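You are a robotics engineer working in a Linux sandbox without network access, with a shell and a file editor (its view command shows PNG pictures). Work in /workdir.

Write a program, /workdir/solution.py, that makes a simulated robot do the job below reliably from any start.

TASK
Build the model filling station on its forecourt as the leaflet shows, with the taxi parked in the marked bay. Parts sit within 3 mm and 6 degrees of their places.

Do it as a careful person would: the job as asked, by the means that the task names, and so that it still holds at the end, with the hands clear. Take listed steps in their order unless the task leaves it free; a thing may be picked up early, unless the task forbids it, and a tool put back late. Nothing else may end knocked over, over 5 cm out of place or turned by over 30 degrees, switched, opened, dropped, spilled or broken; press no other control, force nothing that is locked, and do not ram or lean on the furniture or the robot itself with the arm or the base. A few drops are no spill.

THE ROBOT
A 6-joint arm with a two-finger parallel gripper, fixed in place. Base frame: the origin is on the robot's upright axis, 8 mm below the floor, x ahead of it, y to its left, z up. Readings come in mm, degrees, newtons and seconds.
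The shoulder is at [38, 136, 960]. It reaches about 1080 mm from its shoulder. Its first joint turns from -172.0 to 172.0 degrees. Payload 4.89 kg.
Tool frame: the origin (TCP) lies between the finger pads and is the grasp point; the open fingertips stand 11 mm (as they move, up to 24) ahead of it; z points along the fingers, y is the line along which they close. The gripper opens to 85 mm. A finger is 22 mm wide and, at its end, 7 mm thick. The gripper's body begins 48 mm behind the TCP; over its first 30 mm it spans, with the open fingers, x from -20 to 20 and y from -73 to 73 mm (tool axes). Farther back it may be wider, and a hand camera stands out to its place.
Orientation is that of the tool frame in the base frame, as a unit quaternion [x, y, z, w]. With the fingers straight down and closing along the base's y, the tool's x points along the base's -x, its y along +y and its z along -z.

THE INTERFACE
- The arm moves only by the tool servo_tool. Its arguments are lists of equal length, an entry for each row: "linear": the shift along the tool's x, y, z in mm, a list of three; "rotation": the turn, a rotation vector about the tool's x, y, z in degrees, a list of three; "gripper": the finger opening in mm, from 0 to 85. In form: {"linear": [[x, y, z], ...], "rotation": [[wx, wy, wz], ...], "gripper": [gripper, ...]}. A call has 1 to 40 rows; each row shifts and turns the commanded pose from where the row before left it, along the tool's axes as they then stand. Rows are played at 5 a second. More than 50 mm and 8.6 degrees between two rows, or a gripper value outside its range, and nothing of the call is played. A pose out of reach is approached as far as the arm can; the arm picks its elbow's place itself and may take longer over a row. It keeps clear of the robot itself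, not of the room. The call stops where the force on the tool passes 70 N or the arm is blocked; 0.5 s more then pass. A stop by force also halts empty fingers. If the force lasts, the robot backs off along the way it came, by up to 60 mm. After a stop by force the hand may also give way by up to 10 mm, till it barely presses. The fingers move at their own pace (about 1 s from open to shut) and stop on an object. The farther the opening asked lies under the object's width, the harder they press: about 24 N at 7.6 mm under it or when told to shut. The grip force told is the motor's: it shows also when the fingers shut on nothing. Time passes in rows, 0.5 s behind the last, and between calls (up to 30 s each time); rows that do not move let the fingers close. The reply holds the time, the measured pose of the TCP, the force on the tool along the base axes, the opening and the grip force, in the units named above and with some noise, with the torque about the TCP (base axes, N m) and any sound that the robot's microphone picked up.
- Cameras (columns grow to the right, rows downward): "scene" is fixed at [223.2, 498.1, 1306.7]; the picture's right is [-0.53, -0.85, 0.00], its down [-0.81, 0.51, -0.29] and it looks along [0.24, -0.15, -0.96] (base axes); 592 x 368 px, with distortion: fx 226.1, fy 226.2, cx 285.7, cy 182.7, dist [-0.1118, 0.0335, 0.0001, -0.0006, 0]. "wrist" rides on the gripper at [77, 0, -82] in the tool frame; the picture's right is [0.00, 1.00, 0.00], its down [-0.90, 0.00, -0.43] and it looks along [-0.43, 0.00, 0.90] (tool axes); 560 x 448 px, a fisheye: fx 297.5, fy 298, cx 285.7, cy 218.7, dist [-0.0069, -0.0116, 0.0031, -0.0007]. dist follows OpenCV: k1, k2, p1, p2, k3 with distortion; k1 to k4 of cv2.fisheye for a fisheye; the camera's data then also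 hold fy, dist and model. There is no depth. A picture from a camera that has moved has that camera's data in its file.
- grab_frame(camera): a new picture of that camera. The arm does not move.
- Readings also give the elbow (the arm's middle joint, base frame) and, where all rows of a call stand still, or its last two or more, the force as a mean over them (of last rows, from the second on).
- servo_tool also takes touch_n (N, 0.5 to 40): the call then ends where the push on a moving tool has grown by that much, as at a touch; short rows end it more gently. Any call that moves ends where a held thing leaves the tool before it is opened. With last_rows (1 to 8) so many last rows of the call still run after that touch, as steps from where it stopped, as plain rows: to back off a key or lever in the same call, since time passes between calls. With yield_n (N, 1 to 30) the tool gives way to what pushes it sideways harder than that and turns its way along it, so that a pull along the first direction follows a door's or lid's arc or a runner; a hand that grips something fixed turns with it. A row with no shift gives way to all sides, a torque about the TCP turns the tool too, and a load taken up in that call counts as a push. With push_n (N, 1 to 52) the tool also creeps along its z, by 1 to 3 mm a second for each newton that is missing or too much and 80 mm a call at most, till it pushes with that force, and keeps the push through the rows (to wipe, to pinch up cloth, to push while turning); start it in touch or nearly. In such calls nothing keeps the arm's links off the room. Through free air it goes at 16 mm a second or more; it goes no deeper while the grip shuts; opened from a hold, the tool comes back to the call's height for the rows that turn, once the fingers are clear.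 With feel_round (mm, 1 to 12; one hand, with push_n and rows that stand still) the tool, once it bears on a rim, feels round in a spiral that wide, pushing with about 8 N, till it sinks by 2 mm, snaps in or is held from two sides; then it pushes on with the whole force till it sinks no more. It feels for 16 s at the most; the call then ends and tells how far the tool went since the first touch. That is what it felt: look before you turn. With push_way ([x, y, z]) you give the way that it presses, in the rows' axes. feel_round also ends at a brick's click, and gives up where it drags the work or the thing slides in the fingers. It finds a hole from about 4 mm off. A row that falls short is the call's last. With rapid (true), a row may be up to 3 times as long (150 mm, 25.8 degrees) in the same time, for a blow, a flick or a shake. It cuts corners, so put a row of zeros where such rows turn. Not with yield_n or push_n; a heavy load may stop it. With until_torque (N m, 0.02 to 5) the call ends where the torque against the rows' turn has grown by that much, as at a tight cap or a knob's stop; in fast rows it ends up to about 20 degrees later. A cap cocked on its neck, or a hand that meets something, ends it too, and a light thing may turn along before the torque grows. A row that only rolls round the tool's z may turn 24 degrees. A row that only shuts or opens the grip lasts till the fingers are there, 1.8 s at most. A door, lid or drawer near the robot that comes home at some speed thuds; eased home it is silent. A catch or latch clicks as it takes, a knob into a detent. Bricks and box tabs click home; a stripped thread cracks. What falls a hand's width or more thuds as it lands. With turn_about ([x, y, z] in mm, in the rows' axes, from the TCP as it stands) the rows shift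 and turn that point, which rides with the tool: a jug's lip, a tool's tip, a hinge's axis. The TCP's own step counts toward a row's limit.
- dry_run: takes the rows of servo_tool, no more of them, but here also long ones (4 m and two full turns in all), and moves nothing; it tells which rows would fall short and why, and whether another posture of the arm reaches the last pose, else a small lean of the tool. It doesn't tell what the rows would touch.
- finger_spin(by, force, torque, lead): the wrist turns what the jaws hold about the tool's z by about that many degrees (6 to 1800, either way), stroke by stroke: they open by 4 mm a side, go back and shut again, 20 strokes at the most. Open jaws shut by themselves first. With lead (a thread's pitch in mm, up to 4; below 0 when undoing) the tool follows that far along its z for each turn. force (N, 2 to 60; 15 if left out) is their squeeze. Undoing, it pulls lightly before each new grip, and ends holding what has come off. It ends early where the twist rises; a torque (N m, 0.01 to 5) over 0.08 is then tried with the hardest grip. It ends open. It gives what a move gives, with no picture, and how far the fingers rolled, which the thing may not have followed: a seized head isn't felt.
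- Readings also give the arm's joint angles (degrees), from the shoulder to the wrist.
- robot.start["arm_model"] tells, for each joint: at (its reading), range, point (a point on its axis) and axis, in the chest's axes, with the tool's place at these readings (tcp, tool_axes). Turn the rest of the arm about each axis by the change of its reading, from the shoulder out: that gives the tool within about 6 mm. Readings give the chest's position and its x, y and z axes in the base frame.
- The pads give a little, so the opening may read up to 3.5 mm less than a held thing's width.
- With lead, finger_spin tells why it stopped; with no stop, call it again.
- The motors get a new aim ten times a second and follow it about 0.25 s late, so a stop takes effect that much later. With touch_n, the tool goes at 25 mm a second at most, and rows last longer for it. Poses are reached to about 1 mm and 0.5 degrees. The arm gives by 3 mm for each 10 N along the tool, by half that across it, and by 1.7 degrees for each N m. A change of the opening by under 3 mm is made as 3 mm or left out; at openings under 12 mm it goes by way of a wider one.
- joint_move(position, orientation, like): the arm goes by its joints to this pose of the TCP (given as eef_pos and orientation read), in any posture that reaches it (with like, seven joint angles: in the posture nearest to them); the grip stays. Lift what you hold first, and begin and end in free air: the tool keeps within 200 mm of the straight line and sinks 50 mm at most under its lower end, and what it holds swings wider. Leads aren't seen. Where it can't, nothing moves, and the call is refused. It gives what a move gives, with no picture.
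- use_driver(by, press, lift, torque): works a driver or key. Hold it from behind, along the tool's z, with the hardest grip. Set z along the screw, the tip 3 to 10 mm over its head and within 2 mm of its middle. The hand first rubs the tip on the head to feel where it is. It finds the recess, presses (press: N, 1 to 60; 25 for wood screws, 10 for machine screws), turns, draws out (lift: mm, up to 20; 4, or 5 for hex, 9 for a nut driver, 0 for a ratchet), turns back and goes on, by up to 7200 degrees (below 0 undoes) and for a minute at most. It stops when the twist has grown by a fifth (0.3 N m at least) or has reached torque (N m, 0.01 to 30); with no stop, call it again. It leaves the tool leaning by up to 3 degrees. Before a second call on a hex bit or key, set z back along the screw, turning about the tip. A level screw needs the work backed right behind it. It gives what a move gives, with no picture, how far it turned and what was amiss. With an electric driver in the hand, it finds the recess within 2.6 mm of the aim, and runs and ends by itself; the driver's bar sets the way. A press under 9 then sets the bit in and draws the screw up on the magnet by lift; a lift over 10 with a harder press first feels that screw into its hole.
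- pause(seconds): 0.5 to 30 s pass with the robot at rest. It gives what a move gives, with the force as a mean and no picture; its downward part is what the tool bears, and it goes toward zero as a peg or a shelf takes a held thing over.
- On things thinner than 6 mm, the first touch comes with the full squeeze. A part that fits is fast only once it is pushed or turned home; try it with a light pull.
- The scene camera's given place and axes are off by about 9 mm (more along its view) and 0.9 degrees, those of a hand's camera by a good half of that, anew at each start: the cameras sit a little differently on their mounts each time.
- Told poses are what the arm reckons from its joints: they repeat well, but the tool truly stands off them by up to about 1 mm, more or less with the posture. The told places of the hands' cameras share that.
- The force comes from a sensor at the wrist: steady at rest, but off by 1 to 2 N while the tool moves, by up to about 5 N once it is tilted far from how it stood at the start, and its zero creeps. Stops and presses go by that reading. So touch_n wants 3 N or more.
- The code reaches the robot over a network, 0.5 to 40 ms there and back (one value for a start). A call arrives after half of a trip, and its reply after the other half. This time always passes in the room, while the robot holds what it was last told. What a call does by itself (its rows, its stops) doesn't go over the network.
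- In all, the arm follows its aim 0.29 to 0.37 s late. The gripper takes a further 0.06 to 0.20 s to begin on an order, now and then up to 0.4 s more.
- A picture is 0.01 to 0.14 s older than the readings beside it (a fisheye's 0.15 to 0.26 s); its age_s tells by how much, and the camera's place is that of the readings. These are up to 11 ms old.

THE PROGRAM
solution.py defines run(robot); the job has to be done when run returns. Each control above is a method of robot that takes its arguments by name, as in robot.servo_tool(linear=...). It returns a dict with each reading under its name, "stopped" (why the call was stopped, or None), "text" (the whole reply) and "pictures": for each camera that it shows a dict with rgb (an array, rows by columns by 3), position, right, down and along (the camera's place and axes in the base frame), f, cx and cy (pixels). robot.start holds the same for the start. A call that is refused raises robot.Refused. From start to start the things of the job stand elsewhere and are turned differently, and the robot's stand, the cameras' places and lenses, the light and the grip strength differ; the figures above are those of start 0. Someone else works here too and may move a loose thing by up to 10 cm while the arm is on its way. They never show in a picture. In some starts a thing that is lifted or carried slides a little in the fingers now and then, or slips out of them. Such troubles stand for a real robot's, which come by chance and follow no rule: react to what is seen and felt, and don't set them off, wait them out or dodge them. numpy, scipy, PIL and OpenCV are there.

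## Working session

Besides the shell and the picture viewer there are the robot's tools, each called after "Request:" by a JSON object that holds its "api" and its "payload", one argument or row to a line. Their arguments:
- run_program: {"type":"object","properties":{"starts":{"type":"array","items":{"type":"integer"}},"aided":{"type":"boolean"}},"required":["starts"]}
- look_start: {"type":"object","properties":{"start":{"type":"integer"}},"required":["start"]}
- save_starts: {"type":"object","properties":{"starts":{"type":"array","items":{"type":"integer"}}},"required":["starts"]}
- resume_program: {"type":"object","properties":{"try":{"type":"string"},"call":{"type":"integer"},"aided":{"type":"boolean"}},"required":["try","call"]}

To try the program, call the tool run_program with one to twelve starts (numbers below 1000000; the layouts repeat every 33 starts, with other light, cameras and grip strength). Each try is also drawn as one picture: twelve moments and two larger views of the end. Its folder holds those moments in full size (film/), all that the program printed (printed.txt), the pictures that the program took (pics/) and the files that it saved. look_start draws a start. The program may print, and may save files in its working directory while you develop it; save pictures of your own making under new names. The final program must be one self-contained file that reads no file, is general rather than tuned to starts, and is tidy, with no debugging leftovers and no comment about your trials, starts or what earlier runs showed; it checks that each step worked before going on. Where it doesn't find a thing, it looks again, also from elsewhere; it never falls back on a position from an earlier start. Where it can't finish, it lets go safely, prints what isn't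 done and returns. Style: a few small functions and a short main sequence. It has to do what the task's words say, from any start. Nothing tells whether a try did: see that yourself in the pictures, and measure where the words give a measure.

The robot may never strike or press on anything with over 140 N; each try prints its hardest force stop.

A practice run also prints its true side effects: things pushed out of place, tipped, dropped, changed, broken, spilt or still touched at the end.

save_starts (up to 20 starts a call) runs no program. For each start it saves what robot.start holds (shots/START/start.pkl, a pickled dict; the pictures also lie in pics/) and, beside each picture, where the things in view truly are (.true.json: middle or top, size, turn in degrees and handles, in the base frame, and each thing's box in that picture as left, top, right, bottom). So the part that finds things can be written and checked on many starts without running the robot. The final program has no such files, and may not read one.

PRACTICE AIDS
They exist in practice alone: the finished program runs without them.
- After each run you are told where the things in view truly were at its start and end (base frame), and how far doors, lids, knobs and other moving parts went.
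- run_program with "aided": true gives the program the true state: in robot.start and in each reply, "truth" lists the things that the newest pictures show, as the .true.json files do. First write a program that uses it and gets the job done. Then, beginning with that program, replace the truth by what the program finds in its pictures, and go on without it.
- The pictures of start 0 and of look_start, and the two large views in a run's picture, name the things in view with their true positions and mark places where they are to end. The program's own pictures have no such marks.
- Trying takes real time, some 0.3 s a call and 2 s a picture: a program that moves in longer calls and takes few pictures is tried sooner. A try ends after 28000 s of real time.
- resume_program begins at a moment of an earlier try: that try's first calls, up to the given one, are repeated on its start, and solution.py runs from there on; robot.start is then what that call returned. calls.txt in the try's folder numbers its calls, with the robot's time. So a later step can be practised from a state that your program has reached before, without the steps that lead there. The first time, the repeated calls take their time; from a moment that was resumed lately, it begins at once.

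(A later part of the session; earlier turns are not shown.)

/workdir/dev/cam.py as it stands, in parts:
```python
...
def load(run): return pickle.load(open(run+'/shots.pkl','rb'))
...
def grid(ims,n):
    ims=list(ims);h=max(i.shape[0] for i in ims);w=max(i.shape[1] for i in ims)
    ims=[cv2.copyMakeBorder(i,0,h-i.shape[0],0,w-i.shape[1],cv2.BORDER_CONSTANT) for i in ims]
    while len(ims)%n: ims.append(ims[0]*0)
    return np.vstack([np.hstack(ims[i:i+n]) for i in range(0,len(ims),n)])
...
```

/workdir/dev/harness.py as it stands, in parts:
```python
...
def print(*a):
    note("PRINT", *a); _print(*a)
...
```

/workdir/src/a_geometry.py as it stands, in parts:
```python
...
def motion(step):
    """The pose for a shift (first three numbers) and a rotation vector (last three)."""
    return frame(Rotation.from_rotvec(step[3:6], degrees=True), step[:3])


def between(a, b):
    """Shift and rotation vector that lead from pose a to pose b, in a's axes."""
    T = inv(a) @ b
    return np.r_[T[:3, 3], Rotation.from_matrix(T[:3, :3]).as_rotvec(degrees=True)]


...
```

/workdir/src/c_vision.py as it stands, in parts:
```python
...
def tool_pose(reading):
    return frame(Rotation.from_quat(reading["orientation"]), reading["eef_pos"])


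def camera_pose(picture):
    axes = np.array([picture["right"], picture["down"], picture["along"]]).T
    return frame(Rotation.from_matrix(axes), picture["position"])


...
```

Request:
{"api": "run_program", "payload": {
  "starts": [1,3,5,8,11,12],
  "aided": true
}}

```text
start 1: the program ran to its end; ended at 895 s after 499 calls; force stops 0; side effects: none; picture: runs/009_start1/film.png
truly, at the start (base frame, mm): model forecourt middle [549.0, 638.0, 781.0], turned -49.0 degrees; shop counter middle [625.0, 285.0, 765.0], turned 141.0 degrees; long wall middle [661.0, 426.0, 781.0], turned -49.0 degrees; window wall middle [615.0, 387.0, 781.0], turned -49.0 degrees; short wall middle [535.0, 357.0, 781.0], turned -49.0 degrees; short wall middle [574.0, 312.0, 781.0], turned -49.0 degrees; shop roof middle [721.0, 309.0, 765.0], turned -49.0 degrees; pump island middle [259.0, 746.0, 758.0], turned -53.0 degrees; green pump middle [207.0, 668.0, 775.0], turned -37.0 degrees; yellow pump middle [155.0, 729.0, 775.0], turned -57.0 degrees; canopy column middle [167.0, 845.0, 790.0], turned -49.0 degrees; canopy column middle [103.0, 789.0, 790.0], turned -49.0 degrees; forecourt canopy middle [320.0, 802.0, 763.0], turned -46.0 degrees; pole sign middle [372.0, 969.0, 793.0], turned 62.0 degrees; model taxi middle [583.0, 207.0, 767.0], turned -55.0 degrees; blue parts tray middle [623.0, 301.0, 753.0], turned -49.0 degrees
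truly, at the end (base frame, mm): model forecourt middle [536.0, 626.0, 781.0], turned -50.0 degrees; shop counter middle [626.0, 601.0, 777.0], turned 131.0 degrees; window wall middle [600.0, 578.0, 793.0], turned -49.0 degrees; short wall middle [592.0, 635.0, 793.0], turned -50.0 degrees; shop roof middle [624.0, 598.0, 833.0], turned -49.0 degrees; pump island middle [473.0, 667.0, 770.0], turned -49.0 degrees; green pump middle [462.0, 680.0, 796.0], turned -49.0 degrees; yellow pump middle [484.0, 654.0, 796.0], turned -49.0 degrees; canopy column middle [440.0, 705.0, 811.0], turned -64.0 degrees; canopy column middle [506.0, 628.0, 811.0], turned -88.0 degrees; forecourt canopy middle [473.0, 667.0, 858.0], turned -49.0 degrees; pole sign middle [517.0, 755.0, 809.0], turned 130.0 degrees; model taxi middle [544.0, 534.0, 779.0], turned -50.0 degrees; blue parts tray middle [623.0, 301.0, 753.0], turned -49.0 degrees; model filling station leaflet middle [723.0, 782.0, 878.0], turned -48.0 degrees; blue parts tray middle [226.0, 777.0, 753.0], turned -49.0 degrees
The filling station is built and the taxi is parked.

start 3: the program ran to its end; ended at 836 s after 372 calls; force stops 0; side effects: none; picture: runs/009_start3/film.png
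truly, at the start (base frame, mm): model forecourt middle [676.0, 564.0, 768.0], turned -51.0 degrees; shop counter middle [786.0, 147.0, 752.0], turned -153.0 degrees; long wall middle [792.0, 348.0, 768.0], turned -51.0 degrees; window wall middle [745.0, 311.0, 768.0], turned -51.0 degrees; short wall middle [664.0, 284.0, 768.0], turned -51.0 degrees; short wall middle [701.0, 237.0, 768.0], turned -51.0 degrees; shop roof middle [849.0, 230.0, 752.0], turned -51.0 degrees; pump island middle [378.0, 678.0, 745.0], turned -57.0 degrees; green pump middle [321.0, 604.0, 762.0], turned -41.0 degrees; yellow pump middle [273.0, 668.0, 762.0], turned -61.0 degrees; canopy column middle [293.0, 783.0, 777.0], turned -53.0 degrees; canopy column middle [225.0, 732.0, 777.0], turned -53.0 degrees; forecourt canopy middle [555.0, 865.0, 746.0], turned -75.0 degrees; pole sign middle [345.0, 784.0, 784.0], turned 20.0 degrees; model taxi middle [707.0, 132.0, 754.0], turned -57.0 degrees; blue parts tray middle [750.0, 225.0, 740.0], turned -51.0 degrees
truly, at the end (base frame, mm): model forecourt middle [655.0, 543.0, 768.0], turned -52.0 degrees; shop counter middle [744.0, 514.0, 764.0], turned 128.0 degrees; long wall middle [766.0, 531.0, 780.0], turned -51.0 degrees; window wall middle [717.0, 492.0, 780.0], turned -51.0 degrees; short wall middle [715.0, 549.0, 816.0], turned -52.0 degrees; short wall middle [728.0, 583.0, 776.0], turned -49.0 degrees; shop roof middle [849.0, 230.0, 752.0], turned -51.0 degrees; pump island middle [378.0, 678.0, 745.0], turned -57.0 degrees; green pump middle [321.0, 604.0, 762.0], turned -41.0 degrees; yellow pump middle [273.0, 668.0, 762.0], turned -61.0 degrees; canopy column middle [293.0, 783.0, 777.0], turned -53.0 degrees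; canopy column middle [225.0, 732.0, 777.0], turned -53.0 degrees; forecourt canopy middle [555.0, 865.0, 746.0], turned -75.0 degrees; pole sign middle [345.0, 784.0, 784.0], turned 20.0 degrees; model taxi middle [707.0, 132.0, 754.0], turned -57.0 degrees; blue parts tray middle [750.0, 225.0, 740.0], turned -51.0 degrees
long wall: it does not go into its seat
left short wall: it does not go into its seat
left short wall: it does not go into its seat
left short wall: it was not found
left short wall: it was not found
left short wall: it was not found
Stopped: the left short wall could not be fitted.
Not done: left short wall, right short wall, roof, pump island, green pump, yellow pump, left column, right column, canopy, pole sign, taxi

start 5: the program ran to its end; ended at 818 s after 466 calls; force stops 0; side effects: none; picture: runs/009_start5/film.png
truly, at the start (base frame, mm): model forecourt middle [615.0, 544.0, 769.0], turned -47.0 degrees; shop counter middle [678.0, 197.0, 754.0], turned 35.0 degrees; long wall middle [741.0, 320.0, 769.0], turned -50.0 degrees; window wall middle [695.0, 282.0, 769.0], turned -50.0 degrees; short wall middle [614.0, 254.0, 769.0], turned -50.0 degrees; short wall middle [652.0, 208.0, 769.0], turned -50.0 degrees; shop roof middle [800.0, 202.0, 753.0], turned -50.0 degrees; pump island middle [313.0, 652.0, 746.0], turned -58.0 degrees; green pump middle [255.0, 579.0, 764.0], turned -42.0 degrees; yellow pump middle [207.0, 644.0, 764.0], turned -62.0 degrees; canopy column middle [229.0, 758.0, 778.0], turned -54.0 degrees; canopy column middle [160.0, 708.0, 778.0], turned -54.0 degrees; forecourt canopy middle [435.0, 879.0, 747.0], turned -78.0 degrees; pole sign middle [500.0, 752.0, 781.0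], turned -73.0 degrees; model taxi middle [671.0, 97.0, 756.0], turned -114.0 degrees; blue parts tray middle [701.0, 196.0, 741.0], turned -50.0 degrees
truly, at the end (base frame, mm): model forecourt middle [615.0, 544.0, 769.0], turned -47.0 degrees; shop counter middle [706.0, 522.0, 766.0], turned 133.0 degrees; window wall middle [680.0, 498.0, 781.0], turned -47.0 degrees; short wall middle [736.0, 484.0, 781.0], turned -47.0 degrees; short wall middle [670.0, 555.0, 781.0], turned -47.0 degrees; shop roof middle [703.0, 519.0, 821.0], turned -47.0 degrees; pump island middle [550.0, 581.0, 758.0], turned 133.0 degrees; green pump middle [538.0, 593.0, 785.0], turned 133.0 degrees; yellow pump middle [561.0, 569.0, 785.0], turned 133.0 degrees; canopy column middle [584.0, 544.0, 799.0], turned -83.0 degrees; canopy column middle [515.0, 619.0, 799.0], turned -87.0 degrees; forecourt canopy middle [549.0, 581.0, 846.0], turned 133.0 degrees; pole sign middle [589.0, 671.0, 797.0], turned 133.0 degrees; model taxi middle [626.0, 451.0, 768.0], turned -47.0 degrees; blue parts tray middle [701.0, 196.0, 741.0], turned -50.0 degrees; model filling station leaflet middle [781.0, 729.0, 867.0], turned -54.0 degrees
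canopy: the forecourt is not where it was
The filling station is built and the taxi is parked.

start 8: the program ran to its end; ended at 432 s after 167 calls; force stops 0; side effects: none; picture: runs/009_start8/film.png
truly, at the start (base frame, mm): model forecourt middle [554.0, 690.0, 777.0], turned -43.0 degrees; shop counter middle [625.0, 331.0, 761.0], turned -47.0 degrees; long wall middle [723.0, 508.0, 777.0], turned -41.0 degrees; window wall middle [683.0, 463.0, 777.0], turned -41.0 degrees; short wall middle [608.0, 423.0, 777.0], turned -41.0 degrees; short wall middle [653.0, 383.0, 777.0], turned -41.0 degrees; shop roof middle [799.0, 401.0, 761.0], turned -41.0 degrees; pump island middle [249.0, 765.0, 754.0], turned -44.0 degrees; green pump middle [210.0, 681.0, 771.0], turned -28.0 degrees; yellow pump middle [149.0, 732.0, 771.0], turned -48.0 degrees; canopy column middle [143.0, 849.0, 786.0], turned -40.0 degrees; canopy column middle [88.0, 784.0, 786.0], turned -40.0 degrees; forecourt canopy middle [301.0, 830.0, 759.0], turned -37.0 degrees; pole sign middle [284.0, 943.0, 789.0], turned -96.0 degrees; model taxi middle [706.0, 258.0, 763.0], turned -135.0 degrees
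truly, at the end (base frame, mm): model forecourt middle [517.0, 651.0, 777.0], turned -43.0 degrees; shop counter middle [596.0, 620.0, 765.0], turned -44.0 degrees; window wall middle [683.0, 463.0, 777.0], turned -41.0 degrees; short wall middle [608.0, 423.0, 777.0], turned -41.0 degrees; short wall middle [653.0, 383.0, 777.0], turned -41.0 degrees; shop roof middle [799.0, 401.0, 761.0], turned -41.0 degrees; pump island middle [249.0, 765.0, 754.0], turned -44.0 degrees; green pump middle [210.0, 681.0, 771.0], turned -28.0 degrees; yellow pump middle [149.0, 732.0, 771.0], turned -48.0 degrees; canopy column middle [143.0, 849.0, 786.0], turned -40.0 degrees; canopy column middle [88.0, 784.0, 786.0], turned -40.0 degrees; forecourt canopy middle [301.0, 830.0, 759.0], turned -37.0 degrees; pole sign middle [284.0, 943.0, 789.0], turned -96.0 degrees; model taxi middle [706.0, 258.0, 763.0], turned -135.0 degrees; blue parts tray middle [702.0, 379.0, 749.0], turned -41.0 degrees; document wallet middle [871.0, -296.0, 716.0], turned -40.0 degrees
shop counter: it was not found
shop counter: it was not found
shop counter: it was not found
shop counter: it was not found
Stopped: the shop counter could not be fitted.
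Not done: shop counter, window wall, long wall, left short wall, right short wall, roof, pump island, green pump, yellow pump, left column, right column, canopy, pole sign, taxi

start 11: the program ran to its end; ended at 1363 s after 695 calls; force stops 0; side effects: none; picture: runs/009_start11/film.png
truly, at the start (base frame, mm): model forecourt middle [737.0, 589.0, 769.0], turned -50.0 degrees; shop counter middle [875.0, 170.0, 753.0], turned 84.0 degrees; long wall middle [871.0, 377.0, 769.0], turned -49.0 degrees; window wall middle [825.0, 338.0, 769.0], turned -49.0 degrees; short wall middle [745.0, 309.0, 769.0], turned -49.0 degrees; short wall middle [784.0, 263.0, 769.0], turned -49.0 degrees; shop roof middle [931.0, 260.0, 753.0], turned -49.0 degrees; pump island middle [455.0, 689.0, 746.0], turned -52.0 degrees; green pump middle [405.0, 611.0, 763.0], turned -36.0 degrees; yellow pump middle [352.0, 671.0, 763.0], turned -56.0 degrees; canopy column middle [362.0, 787.0, 778.0], turned -48.0 degrees; canopy column middle [298.0, 730.0, 778.0], turned -48.0 degrees; forecourt canopy middle [582.0, 903.0, 747.0], turned 120.0 degrees; pole sign middle [617.0, 774.0, 781.0], turned 100.0 degrees; model taxi middle [741.0, 190.0, 755.0], turned -43.0 degrees
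truly, at the end (base frame, mm): model forecourt middle [668.0, 530.0, 769.0], turned -50.0 degrees; shop counter middle [758.0, 503.0, 765.0], turned -50.0 degrees; window wall middle [732.0, 481.0, 781.0], turned -50.0 degrees; short wall middle [724.0, 538.0, 781.0], turned -50.0 degrees; short wall middle [786.0, 464.0, 781.0], turned -50.0 degrees; shop roof middle [756.0, 502.0, 821.0], turned -50.0 degrees; pump island middle [606.0, 570.0, 758.0], turned 130.0 degrees; green pump middle [595.0, 584.0, 784.0], turned -50.0 degrees; yellow pump middle [616.0, 558.0, 784.0], turned 130.0 degrees; canopy column middle [573.0, 610.0, 799.0], turned -73.0 degrees; canopy column middle [638.0, 531.0, 799.0], turned -64.0 degrees; forecourt canopy middle [605.0, 571.0, 846.0], turned 130.0 degrees; pole sign middle [650.0, 658.0, 797.0], turned 130.0 degrees; model taxi middle [675.0, 437.0, 767.0], turned -50.0 degrees; blue parts tray middle [833.0, 252.0, 741.0], turned -49.0 degrees; blue parts tray middle [422.0, 720.0, 741.0], turned -48.0 degrees
shop counter: it was not found
shop counter: it was not found
shop counter: it was not found
The filling station is built and the taxi is parked.

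start 12: the program ran to its end; ended at 186 s after 102 calls; force stops 0; side effects: none; picture: runs/009_start12/film.png
truly, at the start (base frame, mm): model forecourt middle [661.0, 637.0, 774.0], turned -46.0 degrees; shop counter middle [764.0, 304.0, 758.0], turned -137.0 degrees; long wall middle [817.0, 440.0, 774.0], turned -50.0 degrees; window wall middle [771.0, 401.0, 774.0], turned -50.0 degrees; short wall middle [691.0, 372.0, 774.0], turned -50.0 degrees; short wall middle [729.0, 326.0, 774.0], turned -50.0 degrees; shop roof middle [845.0, 266.0, 758.0], turned -144.0 degrees; pump island middle [347.0, 719.0, 751.0], turned -52.0 degrees; green pump middle [297.0, 640.0, 768.0], turned -36.0 degrees; yellow pump middle [243.0, 700.0, 768.0], turned -56.0 degrees; canopy column middle [253.0, 816.0, 783.0], turned -48.0 degrees; canopy column middle [190.0, 759.0, 783.0], turned -48.0 degrees; forecourt canopy middle [535.0, 857.0, 752.0], turned 133.0 degrees; pole sign middle [411.0, 976.0, 786.0], turned -88.0 degrees; model taxi middle [744.0, 196.0, 760.0], turned 153.0 degrees
truly, at the end (base frame, mm): model forecourt middle [613.0, 590.0, 774.0], turned -46.0 degrees; shop counter middle [764.0, 304.0, 758.0], turned -137.0 degrees; long wall middle [817.0, 440.0, 774.0], turned -50.0 degrees; window wall middle [771.0, 401.0, 774.0], turned -50.0 degrees; short wall middle [691.0, 372.0, 774.0], turned -50.0 degrees; short wall middle [730.0, 327.0, 774.0], turned -50.0 degrees; shop roof middle [845.0, 266.0, 758.0], turned -144.0 degrees; pump island middle [347.0, 719.0, 751.0], turned -52.0 degrees; green pump middle [297.0, 640.0, 768.0], turned -36.0 degrees; yellow pump middle [243.0, 700.0, 768.0], turned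 -56.0 degrees; canopy column middle [253.0, 816.0, 783.0], turned -48.0 degrees; canopy column middle [190.0, 759.0, 783.0], turned -48.0 degrees; forecourt canopy middle [535.0, 857.0, 752.0], turned 133.0 degrees; pole sign middle [411.0, 976.0, 786.0], turned -88.0 degrees; model taxi middle [744.0, 196.0, 760.0], turned 153.0 degrees; blue parts tray middle [778.0, 315.0, 746.0], turned -50.0 degrees
shop counter: the fingers met something
shop counter: the fingers met something
shop counter: the fingers met something
shop counter: the fingers met something
shop counter: the fingers met something
Stopped: the shop counter could not be fitted.
Not done: shop counter, window wall, long wall, left short wall, right short wall, roof, pump island, green pump, yellow pump, left column, right column, canopy, pole sign, taxi
```

```bash
cd /workdir && grep -v survey runs/009_start1/notes.txt | cut -c1-150 | head -120
```

```text
[3] forecourt 0.78
[18] calibrated 0.79 [-1.67 -1.59 1.35 -0.61 0.14 0.66]
[30] pull 20
[39] pulled [ -0.33 -17.55 0. -0. 0. -0.42] 0.81
[45] inspect shop counter [0.53 0.51] err[ 0.3 -0.7 -2.4] 0.9 tilt 0
[45] plan True 14 [-0. -0. 52.55] [ 0.02 0.04 86.75]
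[48] last look 0.67 err[ 0.1 -0.8 -2.4] 0.8 tilt 0
[51] gripped 14.10 30.60 [0.4, 0.2, 0.1] [ 0.32 0.91 0.27 -0.04 -0.11 0.09]
[55] load [ 0. -0.03 0. 0. -0. -0.01] 0.60 loose [-0.97 -0.1 1.11 0. -1.36 -0.03] 0.70 err[ 0.5 -0.1 -3.2] 0.4 tilt 0
[55] court [ 0.14 0.2 0.14 -0.03] 0.80
[58] load [ 0. -0.03 0. 0. -0. -0.01] 0.63 loose [-0.99 -0.09 1.19 0. -1.21 -0.02] 0.66 err[-0.5 0. -2.7] 0.4 tilt 0
[58] court [-0.5 -0.37 0.06 0.05] 0.85
[60] probe [0 0] [-0.21 0.63 2.15 -0.04 -0.02 -0.27] [0.1, 0.4, 0.2] [-0.05, -0.02, 0.01] True
[68] inspect shop counter [0.59 0.57] err[ 0.2 0. -2.7] -0.1 tilt 0
[74] inspect window wall [0.59 0.56] err[ 0.1 -0.6 -1.9] -0.2 tilt 0
[74] plan True 5 [ 0. 0. 72.64] [ 0.02 0.04 86.61]
[77] last look 0.47 err[ 0. -0.6 -1.7] -0.2 tilt 0
[80] gripped 4.80 28.20 [0.4, 0.4, -0.1] [-0.39 -0.26 0.56 0.36 -0.04 -0.05]
[84] load [-0. -0.1 0. 0. -0. -0.06] 0.87 loose [-0.4 -0.14 1.87 0.01 0.06 -0.1 ] 0.86 err[ 0.2 0.1 -1.8] -0.2 tilt 0
[84] court [ 0.28 0.23 0.01 -0.01] 0.80
[87] load [-0. -0.05 0. 0. -0. -0.04] 0.94 loose [-0.44 -0.07 1.48 0.01 -0.29 -0.05] 0.92 err[ 0.7 0.3 -1.5] 0.3 tilt 0
[87] court [-0.1 0.02 0.04 0.05] 0.82
[89] probe [0 0] [-0.12 -0.03 0.87 -0.14 0.02 -0.26] [0.3, 0.4, 1.0] [-0.1, 0.01, 0.03] True
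[97] inspect window wall [0.51 0.5 ] err[-0.3 0. -1.7] -0.0 tilt 0
[103] inspect long wall [0.71 0.68] err[-0.4 -0.7 -1.4] -0.2 tilt 0
[103] plan True 5 [ 0. -0. 73.98] [ 0.02 0.04 86.81]
[106] last look 0.52 err[-0.2 -0.5 -1.9] -0.2 tilt 0
[109] gripped 4.80 28.30 [0.5, 0.8, 0.9] [ 0.02 -0.27 0.45 0.05 0.1 -0.1 ]
[113] load [-0. -0.09 0. 0. -0. -0.06] 0.84 loose [-0.68 -0.14 2.15 0.01 -0.01 -0.1 ] 0.87 err[ 0.7 -0.3 -2.4] -0.1 tilt 0
[113] court [ 0.48 -0.01 -0.09 -0.15] 0.83
[116] load [-0. -0.06 0. 0. -0. -0.04] 0.93 loose [-0.5 -0.07 1.58 0.01 -0.07 -0.06] 0.93 err[ 0.4 -0.3 -1.8] 0.5 tilt 0
[116] court [-0.26 0.2 -0. 0.04] 0.84
[118] probe [0 0] [ 0.28 -0.1 0.94 0.01 0.08 -0.01] [-0.3, 0.2, 0.5] [0.0, -0.06, 0.0] True
[126] inspect long wall [0.79 0.68] err[-0.5 0.6 -2.2] 0.7 tilt 0
[132] inspect left short wall [0.66 0.63] err[-0.2 -0. -1.9] -0.1 tilt 0
[132] plan True 5 [ 0. -0. -17.] [-0.02 0.04 0.15]
[135] last look 0.75 err[-0.2 -0.1 -1.9] -0.0 tilt 0
[138] gripped 4.80 28.50 [0.1, 0.1, 0.5] [-0.07 0.42 0.7 0.23 -0.28 0.11]
[142] load [-0.01 -0.02 -0. -0. -0. -0.01] 0.72 loose [-0.48 -0.06 0.67 -0. -0.02 -0.02] 0.71 err[ 0. 0.3 -2.5] 0.3 tilt 0
[142] court [ 0.35 0.01 -0.1 0.06] 0.87
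[145] load [-0.01 -0.02 -0. 0. -0. -0.01] 0.77 loose [-0.86 -0.05 1.29 0.01 -0.04 -0.01] 0.77 err[-0.4 -0.1 -1.9] -0.2 tilt 0
[145] court [-0.34 -0.33 0. 0. ] 0.91
[147] probe [0 0] [-0.32 -0.09 0.87 -0.21 0.24 0.25] [0.3, 0.1, 0.6] [0.03, -0.01, 0.0] True
[155] inspect left short wall [0.47 0.45] err[-0.3 -0.9 -1.6] 0.5 tilt 0
[161] inspect right short wall [0.66 0.63] err[-0.2 -0.4 -1.7] -0.1 tilt 0
[161] plan True 5 [ 0. -0. -22.54] [-0.01 0.04 -6.68]
[164] last look 0.70 err[-0.2 -0.4 -1.8] 0.0 tilt 0
[167] gripped 4.80 28.10 [0.4, 0.9, 0.5] [ 0.21 0.11 0.19 -0.18 -0.19 -0.06]
[171] load [-0. -0.05 0. 0. 0. -0.02] 0.72 loose [-0.19 -0.11 0.94 0. -0.27 -0.04] 0.71 err[-0.6 -0. -1.8] -0.3 tilt 0
[171] court [ 0.25 -0.33 -0.11 0.05] 0.87
[174] load [-0. -0.01 -0. 0. 0. -0. ] 0.76 loose [-0.93 -0.01 2.32 0. -0.18 0. ] 0.77 err[ 0. 0. -1.7] -0.3 tilt 0
[174] court [-0.21 0.03 0.15 -0.01] 0.88
[176] probe [0 0] [-0.35 0.43 0.09 0.08 0.11 0.38] [0.2, 0.4, 1.4] [-0.02, 0.0, 0.02] True
[184] inspect right short wall [0.65 0.61] err[-0. -0.8 -2.2] 0.3 tilt 0
[190] inspect roof [0.79 0.78] err[ 0.4 0.4 -3.2] -0.2 tilt 0
[190] plan True 8 [ 0. -0. 63.68] [ 0.02 0.04 86.67]
[193] last look 0.84 err[-0.1 0. -2.1] -0.2 tilt 0
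[196] gripped 8.00 30.70 [-0.3, 0.7, 2.0] [-0.47 -0.25 0.02 0.14 0.31 -0.15]
[200] load [ 0.03 -0.04 0. -0. 0. -0.02] 0.74 loose [ 0.9 -0.09 -1.93 -0.01 -1.66 -0.1 ] 0.70 err[-0.1 0.1 -1.4] -0.0 tilt 0
[200] court [-0.01 0.28 -0.01 -0.08] 0.89
[203] load [ 0.01 -0.06 -0. 0. 0. -0.04] 0.72 loose [ 0.21 -0.11 -0.07 0. 0.28 -0.06] 0.72 err[ 0.5 -0.1 -1.8] 0.5 tilt 0
[203] court [ 0.2 0.27 0.01 -0.03] 0.85
[205] probe [0 0] [-0.04 0.35 -0.43 0.06 0.2 0.02] [0.2, 0.2, 0.5] [0.02, 0.02, 0.02] True
[213] inspect roof [0.61 0.09] err[-0.1 -0.3 -2.4] -0.3 tilt 0
[219] inspect pump island [0.77 0.74] err[ 0.2 -0.8 -1.2] -0.1 tilt 0
[219] plan True 30 [ 0. -0. -61.84] [ -0.04 0.01 -82.16]
[222] last look 0.74 err[ 0.3 -0.8 -1.1] -0.1 tilt 0
[225] gripped 30.10 30.30 [-0.2, 0.4, 0.9] [ 0.08 -0.32 0.42 0.1 -0.31 -0.07]
[229] load [-0.04 -0.06 -0.01 0. -0.01 -0.03] 0.56 loose [-0.11 -0.13 -0.6 0. 0.05 -0.09] 0.76 err[ 0.9 -1. -1.4] 0.2 tilt 0
[229] court [-0.07 0.55 0.02 0.07] 0.93
[232] load [-0.01 -0.01 -0. 0. 0. -0.01] 0.74 loose [ 0.06 -0.02 -0.23 0. 0.08 -0.02] 0.72 err[-0. -0.6 -0.5] -0.2 tilt 0
[232] court [ 0.05 -0.26 -0.41 0.01] 0.93
[234] probe [0 0] [-0.33 -0.41 -1.31 0.15 -0.24 -0.2 ] [0.4, -0.1, 0.5] [0.04, 0.06, 0.01] True
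[242] inspect pump island [0.36 0.02] err[-0.4 -0.5 -0.9] -0.1 tilt 0
[248] inspect green pump [0.38 0.35] err[ 0.3 -0.5 -1.1] -3.0 tilt 0
[248] plan True 14 [ -0. 0. -73.74] [ -0.04 0.01 -81. ]
[251] last look 0.65 err[ 0.3 -0.5 -1.3] -1.4 tilt 0
[254] gripped 14.10 30.90 [-0.2, 0.3, 1.1] [-0.4 -0.73 1.08 0.03 -0.25 0.07]
[258] load [-0.02 -0.01 -0. 0. 0. -0. ] 0.68 loose [-1.4 -0.04 1.53 0. 0.94 -0. ] 0.76 err[-0.5 0.2 -2.2] -0.3 tilt 0
[258] court [-0.31 0.01 0.11 -0.05] 0.92
[261] load [-0.02 -0.01 -0.01 0. 0. -0. ] 0.63 loose [-1.1 -0.04 1.01 0. 0.56 -0.01] 0.68 err[-0.3 -0.6 -2.6] 0.3 tilt 0
[261] court [ 0.3 0. -0.11 0.02] 0.86
[263] probe [0 0] [-0.12 -0.47 -1.03 0.06 -0.49 -0.24] [0.4, -0.1, 1.3] [0.05, 0.02, 0.02] True
[271] inspect green pump [0.34 0.3 ] err[ 0.1 -0.8 -1.2] -1.0 tilt 0
[277] inspect yellow pump [0.53 0.5 ] err[ 0. -0.8 -1.2] 1.6 tilt 0
[277] plan True 14 [ 0. 0. -52.52] [ -0.04 0.01 -83.46]
[280] last look 0.55 err[ 0. -0.8 -1.3] 1.7 tilt 0
[283] gripped 14.10 31.10 [0.2, 0.3, 0.2] [-0.21 0.35 0.05 0.15 -0.21 -0.13]
[287] load [-0.01 -0.01 -0. 0. -0. -0. ] 0.61 loose [-1.77 -0.04 2.32 0. 0.55 -0. ] 0.72 err[ 0.2 0. -0.8] -0.4 tilt 0
[287] court [-0.25 0.04 0.16 -0.01] 0.97
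[290] load [ 0.01 -0.01 0. 0. 0. -0. ] 0.65 loose [ 0.03 -0.02 0.03 0. 0.05 -0. ] 0.64 err[-1.3 1. -3.8] -0.4 tilt 1
[290] court [ 0.16 -0.17 0.12 -0.01] 0.94
[292] probe [0 0] [-1.41 -0.36 -4.23 0.16 0.01 -0.01] [-0.2, 1.0, 1.4] [-0.01, 0.03, 0.01] True
[294] probe [0.7 0. ] [ 1.16 -0.19 -5.26 0.1 0.16 -0.06] [0.0, 0.4, 1.3] [-0.03, -0.05, 0.0] True
[296] probe [0.35 0.61] [-0.48 0.43 -5.14 -0.35 -0.01 -0.06] [0.5, -0.6, 1.0] [0.11, 0.04, 0.01] True
[298] probe [-0.35 0.61] [ 0.36 -0.51 -4.95 0.1 0.16 -0.01] [-0.1, -0.2, 0.7] [0.03, -0.05, 0.01] True
[300] probe [-0.7 0. ] [-0.52 0.54 0.56 0.22 -0.4 -0.01] [0.2, 0.5, 1.2] [-0.05, 0.0, 0.0] True
[308] inspect yellow pump [0.4 0.37] err[-0.5 -0.2 -1. ] -0.9 tilt 0
[314] inspect left column [0.64 0.61] err[ 0.3 -0.4 -1. ] 0.4 tilt 0
[314] plan True 12 [0. 0. 2.31] [-0.02 0.03 -3.49]
[317] last look 0.68 err[ 0.2 -0.4 -1.1] 0.3 tilt 0
[320] gripped 10.90 30.10 [-0.4, 0.0, 0.7] [-0.25 0.13 0.25 -0.09 -0.07 0.13]
[324] load [ 0. -0.02 0. 0. 0. -0. ] 0.83 loose [-0.6 -0.06 1.04 0.01 0.48 -0. ] 0.91 err[ 0.5 0.4 -1.5] 0.4 tilt 0
[324] court [ 0.22 0.41 -0.06 0. ] 0.90
[327] load [ 0. -0.02 0. 0. -0. -0. ] 0.80 loose [-0.88 -0.05 1.24 0.01 0.38 -0. ] 0.82 err[-0.1 0.1 -1.3] 0.4 tilt 0
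[327] court [-0.13 -0.19 0.05 -0.01] 0.88
[329] probe [0 0] [ 0.03 0.22 -1.22 0.44 -0.07 -0.39] [0.5, 1.0, 1.2] [-0.11, 0.04, 0.01] True
[337] inspect left column [0.6 0.32] err[-0.2 -0.1 -1.1] 0.4 tilt 0
[343] inspect right column [0.66 0.65] err[ 0. -0. -0.7] -6.3 tilt 0
[343] plan True 12 [-0. 0. -2.55] [-0.02 0.04 4.02]
[346] last look 0.70 err[-0.1 0. -0.8] -6.2 tilt 0
[349] gripped 10.90 30.90 [0.0, -0.2, 1.0] [-0.02 -0.31 0.24 0.01 0.16 -0.02]
[353] load [-0. -0.02 0. 0. -0. -0. ] 0.91 loose [-0.93 -0.05 1.06 0.01 0.25 -0. ] 0.91 err[-0.2 -0.1 -1.3] -6.4 tilt 0
[353] court [-0.14 -0.45 0.05 0.04] 0.88
[356] load [-0. -0.02 -0. 0. 0. -0. ] 0.93 loose [-0.88 -0.06 0.76 0.01 0.45 -0. ] 0.93 err[-0.1 -0. -1. ] -6.4 tilt 0
[356] court [-0.2 -0.05 0.11 0.02] 0.92
[358] probe [0 0] [-0.33 0.11 -1.3 0.06 -0.15 0.02] [0.0, 0.2, 1.4] [-0.02, -0.02, 0.01] True
[366] inspect right column [0.51 0.2 ] err[ 0.2 0.2 -0.7] -6.2 tilt 0
[372] inspect canopy [0.76 0.73] err[ 0.1 0. -2.1] -0.1 tilt 0
[372] plan True 8 [ 0. 0. -71.04] [ -0.04 0.01 -82.22]
```

```bash
cd /workdir && grep -v survey runs/009_start3/notes.txt | cut -c1-140 | sed -n '1,4p;24,200p' | awk '/probe/{n++; if(n>5) next} !/probe/{n=0} {print}' | head -60; echo; grep -v survey runs/009_start8/notes.txt | cut -c1-140 | head -24; echo; grep -v survey runs/009_start12/notes.txt | cut -c1-140 | head -9; grep survey runs/009_start12/notes.txt | head -14; echo;  grep -v survey runs/009_start11/notes.txt | cut -c1-140 | head -20
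```

```text
[3] forecourt 0.77
[18] calibrated 0.79 [ 2.56 -6.12 2.65 0.45 0.55 -0.24]
[30] pull 35
[39] pulled [ 0.43 -30.22 0.14 0. 0. -0.56] 0.81
[91] last look 0.60 err[-0.1 -0.3 0.4] -0.1 tilt 0
[94] gripped 4.80 29.30 [0.5, -1.2, 0.5] [-0.04 0.32 0.46 0.26 0. 0.07]
[98] load [ 0. -0.04 0. 0. -0. -0. ] 0.66 loose [ 0.16 -0.1 -0.28 0. -0.48 0.04] 0.67 err[ 0.2 0.4 -0.2] 0.4 tilt 0
[98] court [ 0.25 0.03 -0.1 -0. ] 0.81
[101] load [ 0. -0.01 0. -0. -0. 0. ] 0.73 loose [-0.13 -0.09 0.36 0.01 -0.53 0.03] 0.68 err[0.2 0.3 0.2] 0.4 tilt 0
[101] court [0.05 0.06 0.05 0.06] 0.81
[103] probe [0 0] [0.54 0.17 0.4 0.04 0.04 0.03] [0.7, -1.0, 1.4] [0.13, 0.05, 0.03] True
[111] inspect window wall [0.53 0.5 ] err[-0.2 0.6 -0.5] 0.4 tilt 0
[117] inspect long wall [0.69 0.67] err[ 0.1 0.8 -0.8] -0.0 tilt 0
[117] plan True 5 [ 0. 0. 67.] [-0.04 0.06 79.93]
[120] last look 0.59 err[-0.3 0.5 0.1] -0.3 tilt 0
[123] gripped 4.80 29.00 [0.7, -1.2, 0.7] [-0.1 -0.4 -0.1 -0.01 0.26 -0.16]
[127] load [ 0. -0.06 0. 0.01 0. -0.03] 0.65 loose [ 0.11 -0.15 4.29 0.04 -0.66 -0.02] 0.70 err[0.3 0.1 5. ] 0.4 tilt 0
[127] court [-0.03 -0.07 -0.21 -0.14] 0.80
[130] load [-0. -0.05 0. 0. -0. -0.01] 0.67 loose [-0.45 -0.15 5.38 0.04 -0.73 0.03] 0.72 err[-0. 0.1 5. ] 0.4 tilt 0
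[130] court [ 0.01 -0.13 0.13 0.08] 0.82
[132] probe [0 0] [-0.08 -0.1 -4.6 0.05 0.04 0.02] [0.2, -0.6, 0.8] [0.14, 0.06, 0.01] True
[134] probe [0.7 0. ] [ 0.1 0.39 -4.5 -0.25 -0.06 -0.08] [1.0, -1.7, 1.0] [0.29, 0.13, 0.01] True
[136] probe [0.35 0.61] [ 0.89 -0.21 -4.4 -0.1 -0.01 -0.08] [0.5, -1.5, 0.9] [0.25, 0.03, 0.02] True
[138] probe [-0.35 0.61] [-0.57 0.59 -4.5 0.21 -0.16 0.28] [0.7, -0.4, 1.1] [0.13, 0.05, 0.04] True
[140] probe [-0.7 0. ] [ 0.03 -0.48 -4.5 -0.2 0.04 -0.13] [0.8, -0.4, 1.2] [0.06, 0.01, 0.0] True
[168] PRINT long wall: it does not go into its seat
[176] inspect long wall [0.12 0.77] err[-0.2 -0.2 -0.1] 0.2 tilt 0
[182] inspect left short wall [0.65 0.62] err[-0.1 0.1 -0.3] 0.0 tilt 0
[182] plan True 5 [ 0. -0. -25.39] [-0.06 0.01 -7.15]
[185] last look 0.62 err[-0.1 0. -0.4] -0.0 tilt 0
[188] gripped 4.80 29.40 [0.8, -1.0, 0.4] [-0.51 0.19 0.88 0.11 0.04 0.09]
[192] load [ 0. -0.02 0. 0. 0. -0.01] 0.39 loose [ 1.3 -0.04 3.51 0.01 -1.24 -0.01] 0.40 err[0.4 0.4 5.4] 0.5 tilt 1
[192] court [ 1.14 0.1 0.09 -0.11] 0.86
[195] load [ 0. -0.02 0. 0. 0. -0.01] 0.54 loose [ 1.68 0.01 2.92 0.02 -2.06 0. ] 0.51 err[0.6 0.3 5. ] 0.5 tilt 1
[195] court [-0.11 0.08 -0.32 -0.01] 0.89
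[197] probe [0 0] [ 0.31 -0.21 -5.88 -0.19 0.03 0.17] [0.2, -0.8, 0.8] [0.12, 0.03, 0.02] True
[199] probe [0.7 0. ] [-0.57 0.31 -5.88 0.14 0.14 0.17] [-0.2, 0.3, 0.6] [0.13, -0.07, 0.04] True
[201] probe [0.35 0.61] [ -0.24 0.02 -34.58 0.18 0.03 -0.41] [0.3, -0.3, -0.1] [0.13, -0.03, -0.01] True
[203] probe [-0.35 0.61] [ 0.32 -0.14 -5.78 -0.04 -0.41 0.17] [0.6, -1.1, 0.5] [0.16, 0.01, 0.03] True
[205] probe [-0.7 0. ] [-0.51 -0.03 -5.78 -0.12 0.17 0.17] [1.0, -0.7, 1.0] [0.11, -0.07, 0.02] True
[233] PRINT left short wall: it does not go into its seat
[241] inspect left short wall [0.05 0.09 0.11] err[ -8.5 -64.8 -40. ] 88.8 tilt 40
[259] inspect left short wall [0.65 0.62] err[ 0.5 0.4 -0.1] 0.0 tilt 0
[259] plan True 5 [ 0. -0. -30.02] [-0.06 0.01 -7.1 ]
[262] last look 0.59 err[ 0.6 0.4 -0.2] -0.0 tilt 0
[265] gripped 4.80 28.90 [0.2, -0.9, -0.1] [ 0.51 -0.18 -0.41 0.07 0.15 -0.04]
[269] load [-0. -0. -0. -0. -0. -0.] 0.51 loose [-0.04 0. -1.02 -0.01 -0.09 -0. ] 0.52 err[-0.1 0.2 0.4] 0.4 tilt 0
[269] court [0.53 0.92 0.21 0.32] 0.88
[272] load [-0. -0.01 -0. -0. -0. -0. ] 0.60 loose [ 0.46 -0.01 -1.97 -0.03 -0.37 0.01] 0.61 err[-0.1 -0.8 -0.2] 0.4 tilt 1
[272] court [ 0.04 -0.15 -0.13 0.04] 0.90
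[274] probe [0 0] [ -1.86 2.13 -63.2 -0.52 -0.46 0.17] [-0.8, 0.4, 1.8] [0.17, 0.06, 0.0] True
[276] probe [0.7 0. ] [ -1.8 2.75 -62.9 -0.69 -0.64 0.32] [-0.6, -0.2, 1.7] [0.26, 0.06, -0.01] True
[278] probe [0.35 0.61] [ -1.32 2.56 -62.9 -0.55 -0.35 0.17] [-0.4, 0.4, 1.6] [0.22, 0.05, -0.01] True
[280] probe [-0.35 0.61] [ -1.27 1.64 -62.9 -0.44 -0.67 0.32] [-1.2, 0.8, 1.8] [0.44, 0.13, -0.04] True
[282] probe [-0.7 0. ] [ -1.67 1.19 -63.1 -0.48 -0.2 0.07] [0.1, 1.1, 2.0] [0.28, 0.13, -0.04] True
[310] PRINT left short wall: it does not go into its seat
[318] inspect left short wall [0.04 0.04 0.12] err[ -9.3 -65.5 -34.8] -88.9 tilt 46
[336] inspect left short wall [0.03 0. 0.1 ] err[-168.7 -412.2 -46.4] -80.3 tilt 46
[336] PRINT left short wall: it was not found
[354] inspect left short wall [0. 0. 0.05] err[-191. -369.9 -50.1] -89.2 tilt 46

[3] forecourt 0.14
[6] forecourt 0.78
[21] calibrated 0.80 [ 2.78 1.75 -2.97 -0.17 0.03 -0.31]
[33] pull 60
[42] pulled [ -0.17 -53.69 0.04 -0. 0. -0.04] 0.85
[48] inspect shop counter [0.46 0.44] err[ 0.6 0.2 -0.3] 0.8 tilt 0
[48] plan True 40 [ -0. -0. -25.24] [-0.04 0.02 -7.25]
[51] last look 0.57 err[ 0.6 0.3 -0.4] 0.7 tilt 0
[54] gripped 40.00 31.20 [0.5, 0.3, 0.5] [ 0.17 -0.2 -0.54 -0.04 0.11 -0.18]
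[58] load [-0. -0.01 0. -0. -0.01 0. ] 0.60 loose [ 1.07 -0.02 -1.87 -0. -2.39 0.02] 0.67 err[ 0.1 0.1 -0.1] 0.1 tilt 0
[58] court [-0.07 -0.53 -0.01 0.03] 0.81
[61] load [-0. -0. 0. -0. -0. 0.] 0.57 loose [-2.06 -0.02 2.72 -0. -0.79 0.02] 0.70 err[ 0.7 0.6 -0. ] 0.1 tilt 0
[61] court [ 0.01 0.2 -0.11 0.03] 0.85
[63] probe [0 0] [ 0.02 0.51 -2.43 -0.24 -0.17 -0.23] [0.3, -0.3, 1.0] [0.06, 0.0, 0.02] True
[71] inspect shop counter [0.05 0.09 0.08] err[3.9 7.1 5.8] 13.2 tilt 90
[89] inspect shop counter [0.1 0.2 0.21] err[ 96.6 -486.8 -0.8] 5.1 tilt 90
[95] inspect shop counter [0.21 0.19 0.17] err[ 94.2 -486.4 -2.4] 9.8 tilt 90
[95] PRINT shop counter: it was not found
[113] inspect shop counter [0.1 0.07 0.15] err[ 101.9 -485.2 -9. ] 4.1 tilt 90
[119] inspect shop counter [0.2 0.15 0.16] err[ 95.4 -484.4 -6.2] 9.7 tilt 90
[119] PRINT shop counter: it was not found
[137] inspect shop counter [0.11 0.18 0.19] err[ 96.5 -486.7 -1.2] 4.4 tilt 90
[143] inspect shop counter [0.21 0.18 0.17] err[ 92.7 -485.4 -1.4] 9.5 tilt 90
[143] PRINT shop counter: it was not found

[3] forecourt 0.22
[6] forecourt 0.80
[21] calibrated 0.78 [ 2.31 -3.18 8.09 -0.15 -0.22 -0.41]
[33] pull 75
[42] pulled [ -0.49 -67.05 -0.02 -0. -0. -0.57] 0.80
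[48] inspect shop counter [0.47 0.45] err[ 0.3 0. -0.5] 0.2 tilt 0
[48] plan True 14 [ 0. -0. -29.93] [ 0.02 0.05 78.73]
[51] last look 0.55 err[ 0.4 0.2 -0.4] 0.1 tilt 0
[54] PRINT shop counter: the fingers met something
[33] survey roof 0.73 err[-0.2 0.4 0.5] 0.3 tilt 0
[33] survey canopy 0.61 err[-0.5 -0.4 0.5] 0.1 tilt 0
[33] survey pump island 0.70 err[-0.4 -0.1 0.7] -0.0 tilt 0
[33] survey taxi 0.47 err[-0.9 1. 5.4] 0.1 tilt 0
[33] survey window wall 0.44 err[-0.5 -0. 0.3] 0.5 tilt 0
[33] survey long wall 0.75 err[-1. -0.3 0.4] 0.4 tilt 0
[33] survey pole sign 0.41 err[-0.8 -0.2 1.1] -1.0 tilt 0
[33] survey left short wall 0.58 err[-1. 0. -0.8] 0.5 tilt 0
[33] survey right short wall 0.56 err[-116.1 -122.2 -2. ] -85.5 tilt 0
[33] survey left column 0.56 err[-0.4 0. 1.1] -1.1 tilt 0
[33] survey right column 0.53 err[-0.2 -0.2 1.3] -1.2 tilt 0
[33] survey green pump 0.26 err[ 0.2 0.5 -1.1] -2.2 tilt 0
[33] survey yellow pump 0.30 err[ 0.1 -0.4 0.4] 0.8 tilt 0
[33] survey shop counter 0.58 err[ 0.5 -0.4 -0.7] -0.8 tilt 0

[3] forecourt 0.05
[6] forecourt 0.73
[21] calibrated 0.82 [ 2.52 -7.47 -7.25 0.45 0.19 0.14]
[33] pull 95
[42] pulled [ 0.85 -90.78 0.09 -0. 0. -0.15] 0.85
[48] inspect shop counter [0.14 0.14 0.1 ] err[-113.7 -118.6 -1.1] 46.2 tilt 0
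[54] inspect shop counter [0.13 0.15 0.11] err[-108.3 -128.7 3.7] 47.3 tilt 0
[72] inspect shop counter [0.1 0.13 0.12] err[-514.3 341.6 -3.2] 47.1 tilt 0
[78] inspect shop counter [0.15 0.13 0.14] err[-514.6 341.8 -3.7] 47.4 tilt 0
[78] PRINT shop counter: it was not found
[96] inspect shop counter [0.14 0.17 0.1 ] err[-115.3 -120.4 3.8] 46.9 tilt 0
[102] inspect shop counter [0.12 0.14 0.09] err[-105.7 -132.2 3.9] 47.1 tilt 0
[102] PRINT shop counter: it was not found
[120] inspect shop counter [0.14 0.15 0.1 ] err[-118.7 -131.5 -3.5] 45.3 tilt 0
[126] inspect shop counter [0.16 0.14 0.1 ] err[-120.9 -133.3 -1.7] 46.4 tilt 0
[126] PRINT shop counter: it was not found
[144] inspect shop counter [0.44 0.42] err[ 0.9 0.2 -1.7] -0.6 tilt 0
[144] plan True 14 [ 0. -0. -80.85] [ 0.06 0.03 76.74]
[147] last look 0.51 err[ 0.5 0.3 -0.7] -0.5 tilt 0
[150] gripped 14.10 41.70 [-0.4, -0.2, 0.5] [ 0.1 -0.14 0. 0.15 -0.17 0.16]
```

```bash
cd /workdir/dev && cat >> lib.py <<'E'
def load_run(run):
    start,L=pickle.load(open(f'/workdir/runs/{run}/log.pkl','rb'))
    fs=sorted(glob.glob(f'/workdir/runs/{run}/pics/*_wrist.png'),key=lambda f:int(f.split('/')[-1].split('_')[0]))[1:]
    for f,(n,kw,r) in zip(fs,[l for l in L if l[0]=='grab_frame']): r['pictures']['wrist']['file']=f
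    return start,L
def pic_of(r):
    p=r['pictures']['wrist']; return dict(p,rgb=np.ascontiguousarray(cv2.imread(p['file'])[:,:,::-1]))
def show_calls(run,calls,n=4,k=.8):
    _,L=load_run(run); ims=[]
    for c in calls:
        im=cv2.resize(pic_of(L[c-1][2])['rgb'][::-1,::-1,::-1],None,fx=k,fy=k,interpolation=cv2.INTER_AREA); cv2.putText(im,f'{run} {c}',(5,20),0,.6,(0,255,255),2); ims.append(im)
    return ims
E
cat > a1.py <<'E'
from lib import *
st,L=load_run('009_start1')
aim=tool_pose(st); told=inv(aim)@camera_pose(st['pictures']['wrist'])
for i,(n,kw,r) in enumerate(L[:100],1):
    if n=='servo_tool':
        for l,w in zip(kw['linear'],kw['rotation']): aim=aim@motion(np.r_[l,w])
    T=camera_pose(r['pictures']['wrist'])@inv(told) if n=='grab_frame' else tool_pose(r)
    if i>45 and n!='pause': print(i,n[:4],len(kw.get('linear',[])),kw.get('touch_n',''),between(aim,T),r['t'],r['stopped'] or '')
    if r['stopped'] or n=='grab_frame': aim=T
print(L[59][2]['text'])
E
python3 a1.py
```

```text
46 serv 18  [-0.54  0.2  -0.46 -0.18 -0.18 -0.16] 105.0 Traceback (most recent call last):
  File "/workdir/dev/a1.py", line 8, in <module>
    if i>45 and n!='pause': print(i,n[:4],len(kw.get('linear',[])),kw.get('touch_n',''),between(aim,T),r['t'],r['stopped'] or '')
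                                                                                                       ~^^^^^
KeyError: 't'
```

```bash
cd /workdir/dev && sed -i "s/r\['t'\]/r.get('t')/" a1.py && python3 a1.py; cat > a2.py <<'E'
from lib import *
cv2.imwrite('m.png',grid(show_calls('009_start12',[45,51,3])+show_calls('009_start8',[61,71,30])+show_calls('009_start11',[30,33,3])+show_calls('009_start3',[130,195,241]),4))
st,L=load_run('009_start12')
for i in (51,52,53): print(L[i][2]['text'])
st,L=load_run('009_start3')
for i in range(196,233,2): print(L[i][2]['eef_pos'][2],end=' ')
E
python3 a2.py
```

```text
46 serv 18  [-0.54  0.2  -0.46 -0.18 -0.18 -0.16] 105.0 
48 grab 0  [-0.52  0.03 -0.87 -0.25 -0.19 -0.14] None 
49 serv 4  [ 0.19  0.75  0.37 -0.04 -0.11  0.09] 107.9 
50 serv 10 6 [ 0.32  0.91  0.37 -0.04 -0.11  0.09] 110.6 
51 serv 3  [ 0.32  0.91  0.27 -0.04 -0.11  0.09] 112.5 
52 serv 5  [ 0.55  0.73  0.47 -0.04 -0.11  0.09] 114.2 
53 serv 17  [-0.23  0.85  0.69  0.01  0.09  0.24] 118.3 
55 grab 0  [-0.61  1.29  0.19 -0.07  0.02  0.2 ] None 
56 serv 7  [ 0.11 -0.77  0.58  0.01  0.08  0.2 ] 121.9 
58 grab 0  [ 0.2  -0.97  0.3  -0.08  0.03  0.14] None 
59 serv 4  [-0.04  0.89  0.05  0.01  0.08 -0.27] 124.8 
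60 serv 20 5 [-0.21  0.63 -1.85 -0.04 -0.02 -0.27] 129.7 stopped in row 20: the force on the tool changed by as much as was asked; the commanded pose now lies on the row's line, as far along as the tool got
61 serv 3  [ 0.07 -0.08  0.    0.    0.   -0.  ] 131.2 
62 serv 7  [ 0.35 -0.1  -0.2   0.    0.   -0.  ] 133.3 
63 serv 11  [-0.04  0.9  -0.66  0.1   0.22 -0.02] 136.2 
65 grab 0  [-0.2   0.99 -0.66  0.09  0.19 -0.08] None 
66 serv 12  [ 0.36  0.31  0.11  0.11  0.08 -0.01] 140.7 
68 grab 0  [ 0.44  0.5   0.38  0.13  0.25 -0.04] None 
69 serv 14  [ 0.44 -0.27  0.89 -0.24 -0.12  0.2 ] 146.1 
71 grab 0  [ 0.31 -0.05  0.92 -0.2  -0.14  0.15] None 
72 serv 13  [-0.1  -0.35 -0.57 -0.22 -0.24 -0.04] 150.7 
74 grab 0  [ 0.11 -0.07  0.29 -0.2  -0.1   0.1 ] None 
75 serv 19  [ 0.31  0.36 -0.54 -0.1  -0.21 -0.04] 156.8 
77 grab 0  [ 0.3   0.11 -0.51 -0.12 -0.23 -0.02] None 
78 serv 4  [ 0.28  0.19 -0.14 -0.1  -0.21 -0.05] 159.8 
79 serv 9 6 [-0.32 -0.33  0.46 -0.1  -0.21 -0.05] 162.3 
80 serv 3  [-0.39 -0.26  0.56  0.36 -0.04 -0.05] 164.0 
81 serv 6  [-0.01  0.07  0.36  0.36 -0.04 -0.05] 165.9 
82 serv 11  [ 0.34 -0.01  0.74  0.26  0.35 -0.2 ] 168.8 
84 grab 0  [-0.04  0.26  0.29  0.2   0.29 -0.19] None 
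85 serv 4  [-0.32 -0.61  0.52  0.08 -0.32  0.23] 171.7 
87 grab 0  [-0.31 -0.22  0.15 -0.   -0.33  0.27] None 
88 serv 4  [ 0.07  0.34 -0.53 -0.09  0.13 -0.26] 174.6 
89 serv 33 5 [-0.12 -0.03 -3.13 -0.14  0.02 -0.26] 182.0 stopped in row 33: the force on the tool changed by as much as was asked; the commanded pose now lies on the row's line, as far along as the tool got
90 serv 3  [-0.  0.  0.  0.  0.  0.] 183.5 
91 serv 7  [0.13 0.17 0.3  0.   0.   0.  ] 185.6 
92 serv 10  [-0.08  0.21  0.18 -0.11  0.2   0.25] 188.3 
94 grab 0  [-0.37  0.17  0.06 -0.09  0.3   0.32] None 
95 serv 13  [ 0.43  0.36 -0.06  0.19 -0.16 -0.32] 192.9 
97 grab 0  [ 0.28  0.41  0.03  0.07  0.04 -0.2 ] None 
98 serv 14  [-0.26  0.15 -0.09  0.11 -0.47  0.07] 198.1 
100 grab 0  [-0.1   0.16 -0.37  0.05 -0.4   0.05] None 
t: 129.7
eef_pos: [626.4, 601.0, 793.6]
orientation: [0.416, 0.91, 0.0, 0.0]
contact_force: [0.1, 0.4, 0.2]
torque: [-0.05, -0.02, 0.01]
opening: 14.1
finger_force: 30.6
joint angles: [37.4, 56.8, 0.0, 56.9, 113.6, 90.0, 86.4]
elbow: [337.9, 220.7, 1193.0]
joints allow a turn about the tool's z of: [80.0, -260.0]
chest position: [-0.1, -0.0, 960.1]
chest axes: [[1.0, 0.0, 0.0], [0.0, 1.0, 0.0], [0.0, 0.0, 1.0]]
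stopped in row 20: the force on the tool changed by as much as was asked; the commanded pose now lies on the row's line, as far along as the tool got
t: 113.3
eef_pos: [764.6, 304.0, 805.1]
orientation: [-0.369, 0.929, 0.0, -0.003]
contact_force: [0.0, 0.6, -0.3]
mean force: [-0.04, 0.65, -0.19]
torque: [-0.1, 0.01, 0.01]
opening: 27.5
finger_force: 0.1
joint angles: [13.3, 48.2, 0.0, 71.7, 119.7, 90.1, -30.0]
elbow: [367.0, 79.8, 1243.1]
joints allow a turn about the tool's z of: [200.0, -140.0]
chest position: [-0.0, 0.1, 960.0]
chest axes: [[1.0, 0.0, 0.0], [0.0, 1.0, 0.0], [0.0, 0.0, 1.0]]
t: 115.3
eef_pos: [764.4, 303.9, 785.3]
orientation: [-0.369, 0.929, 0.001, -0.002]
contact_force: [-0.3, 0.2, 1.2]
torque: [-0.02, -0.03, 0.02]
opening: 27.5
finger_force: 0.1
joint angles: [13.3, 49.6, 0.0, 72.3, 121.6, 89.9, -30.1]
elbow: [374.0, 81.0, 1235.0]
joints allow a turn about the tool's z of: [200.0, -140.0]
chest position: [-0.0, 0.1, 960.0]
chest axes: [[1.0, 0.0, 0.0], [0.0, 1.0, 0.0], [0.0, 0.0, 1.0]]
stopped in row 7: the force on the tool changed by as much as was asked; the commanded pose now lies on the row's line, as far along as the tool got
t: 116.2
eef_pos: [763.9, 303.9, 804.3]
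orientation: [-0.369, 0.929, -0.001, 0.002]
contact_force: [-0.7, 0.5, -0.5]
torque: [-0.1, -0.12, -0.01]
opening: 27.5
finger_force: 0.0
joint angles: [13.3, 48.0, 0.0, 72.3, 120.5, 90.1, -30.0]
elbow: [365.9, 80.1, 1244.1]
joints allow a turn about the tool's z of: [200.0, -140.0]
chest position: [-0.0, 0.1, 960.0]
chest axes: [[1.0, 0.0, 0.0], [0.0, 1.0, 0.0], [0.0, 0.0, 1.0]]
819.0 819.0 847.7 818.9 818.9 849.3 831.1 818.7 819.2 818.8 826.2 871.1 872.1 872.0 872.5 872.5 872.5 872.3 872.3 
```

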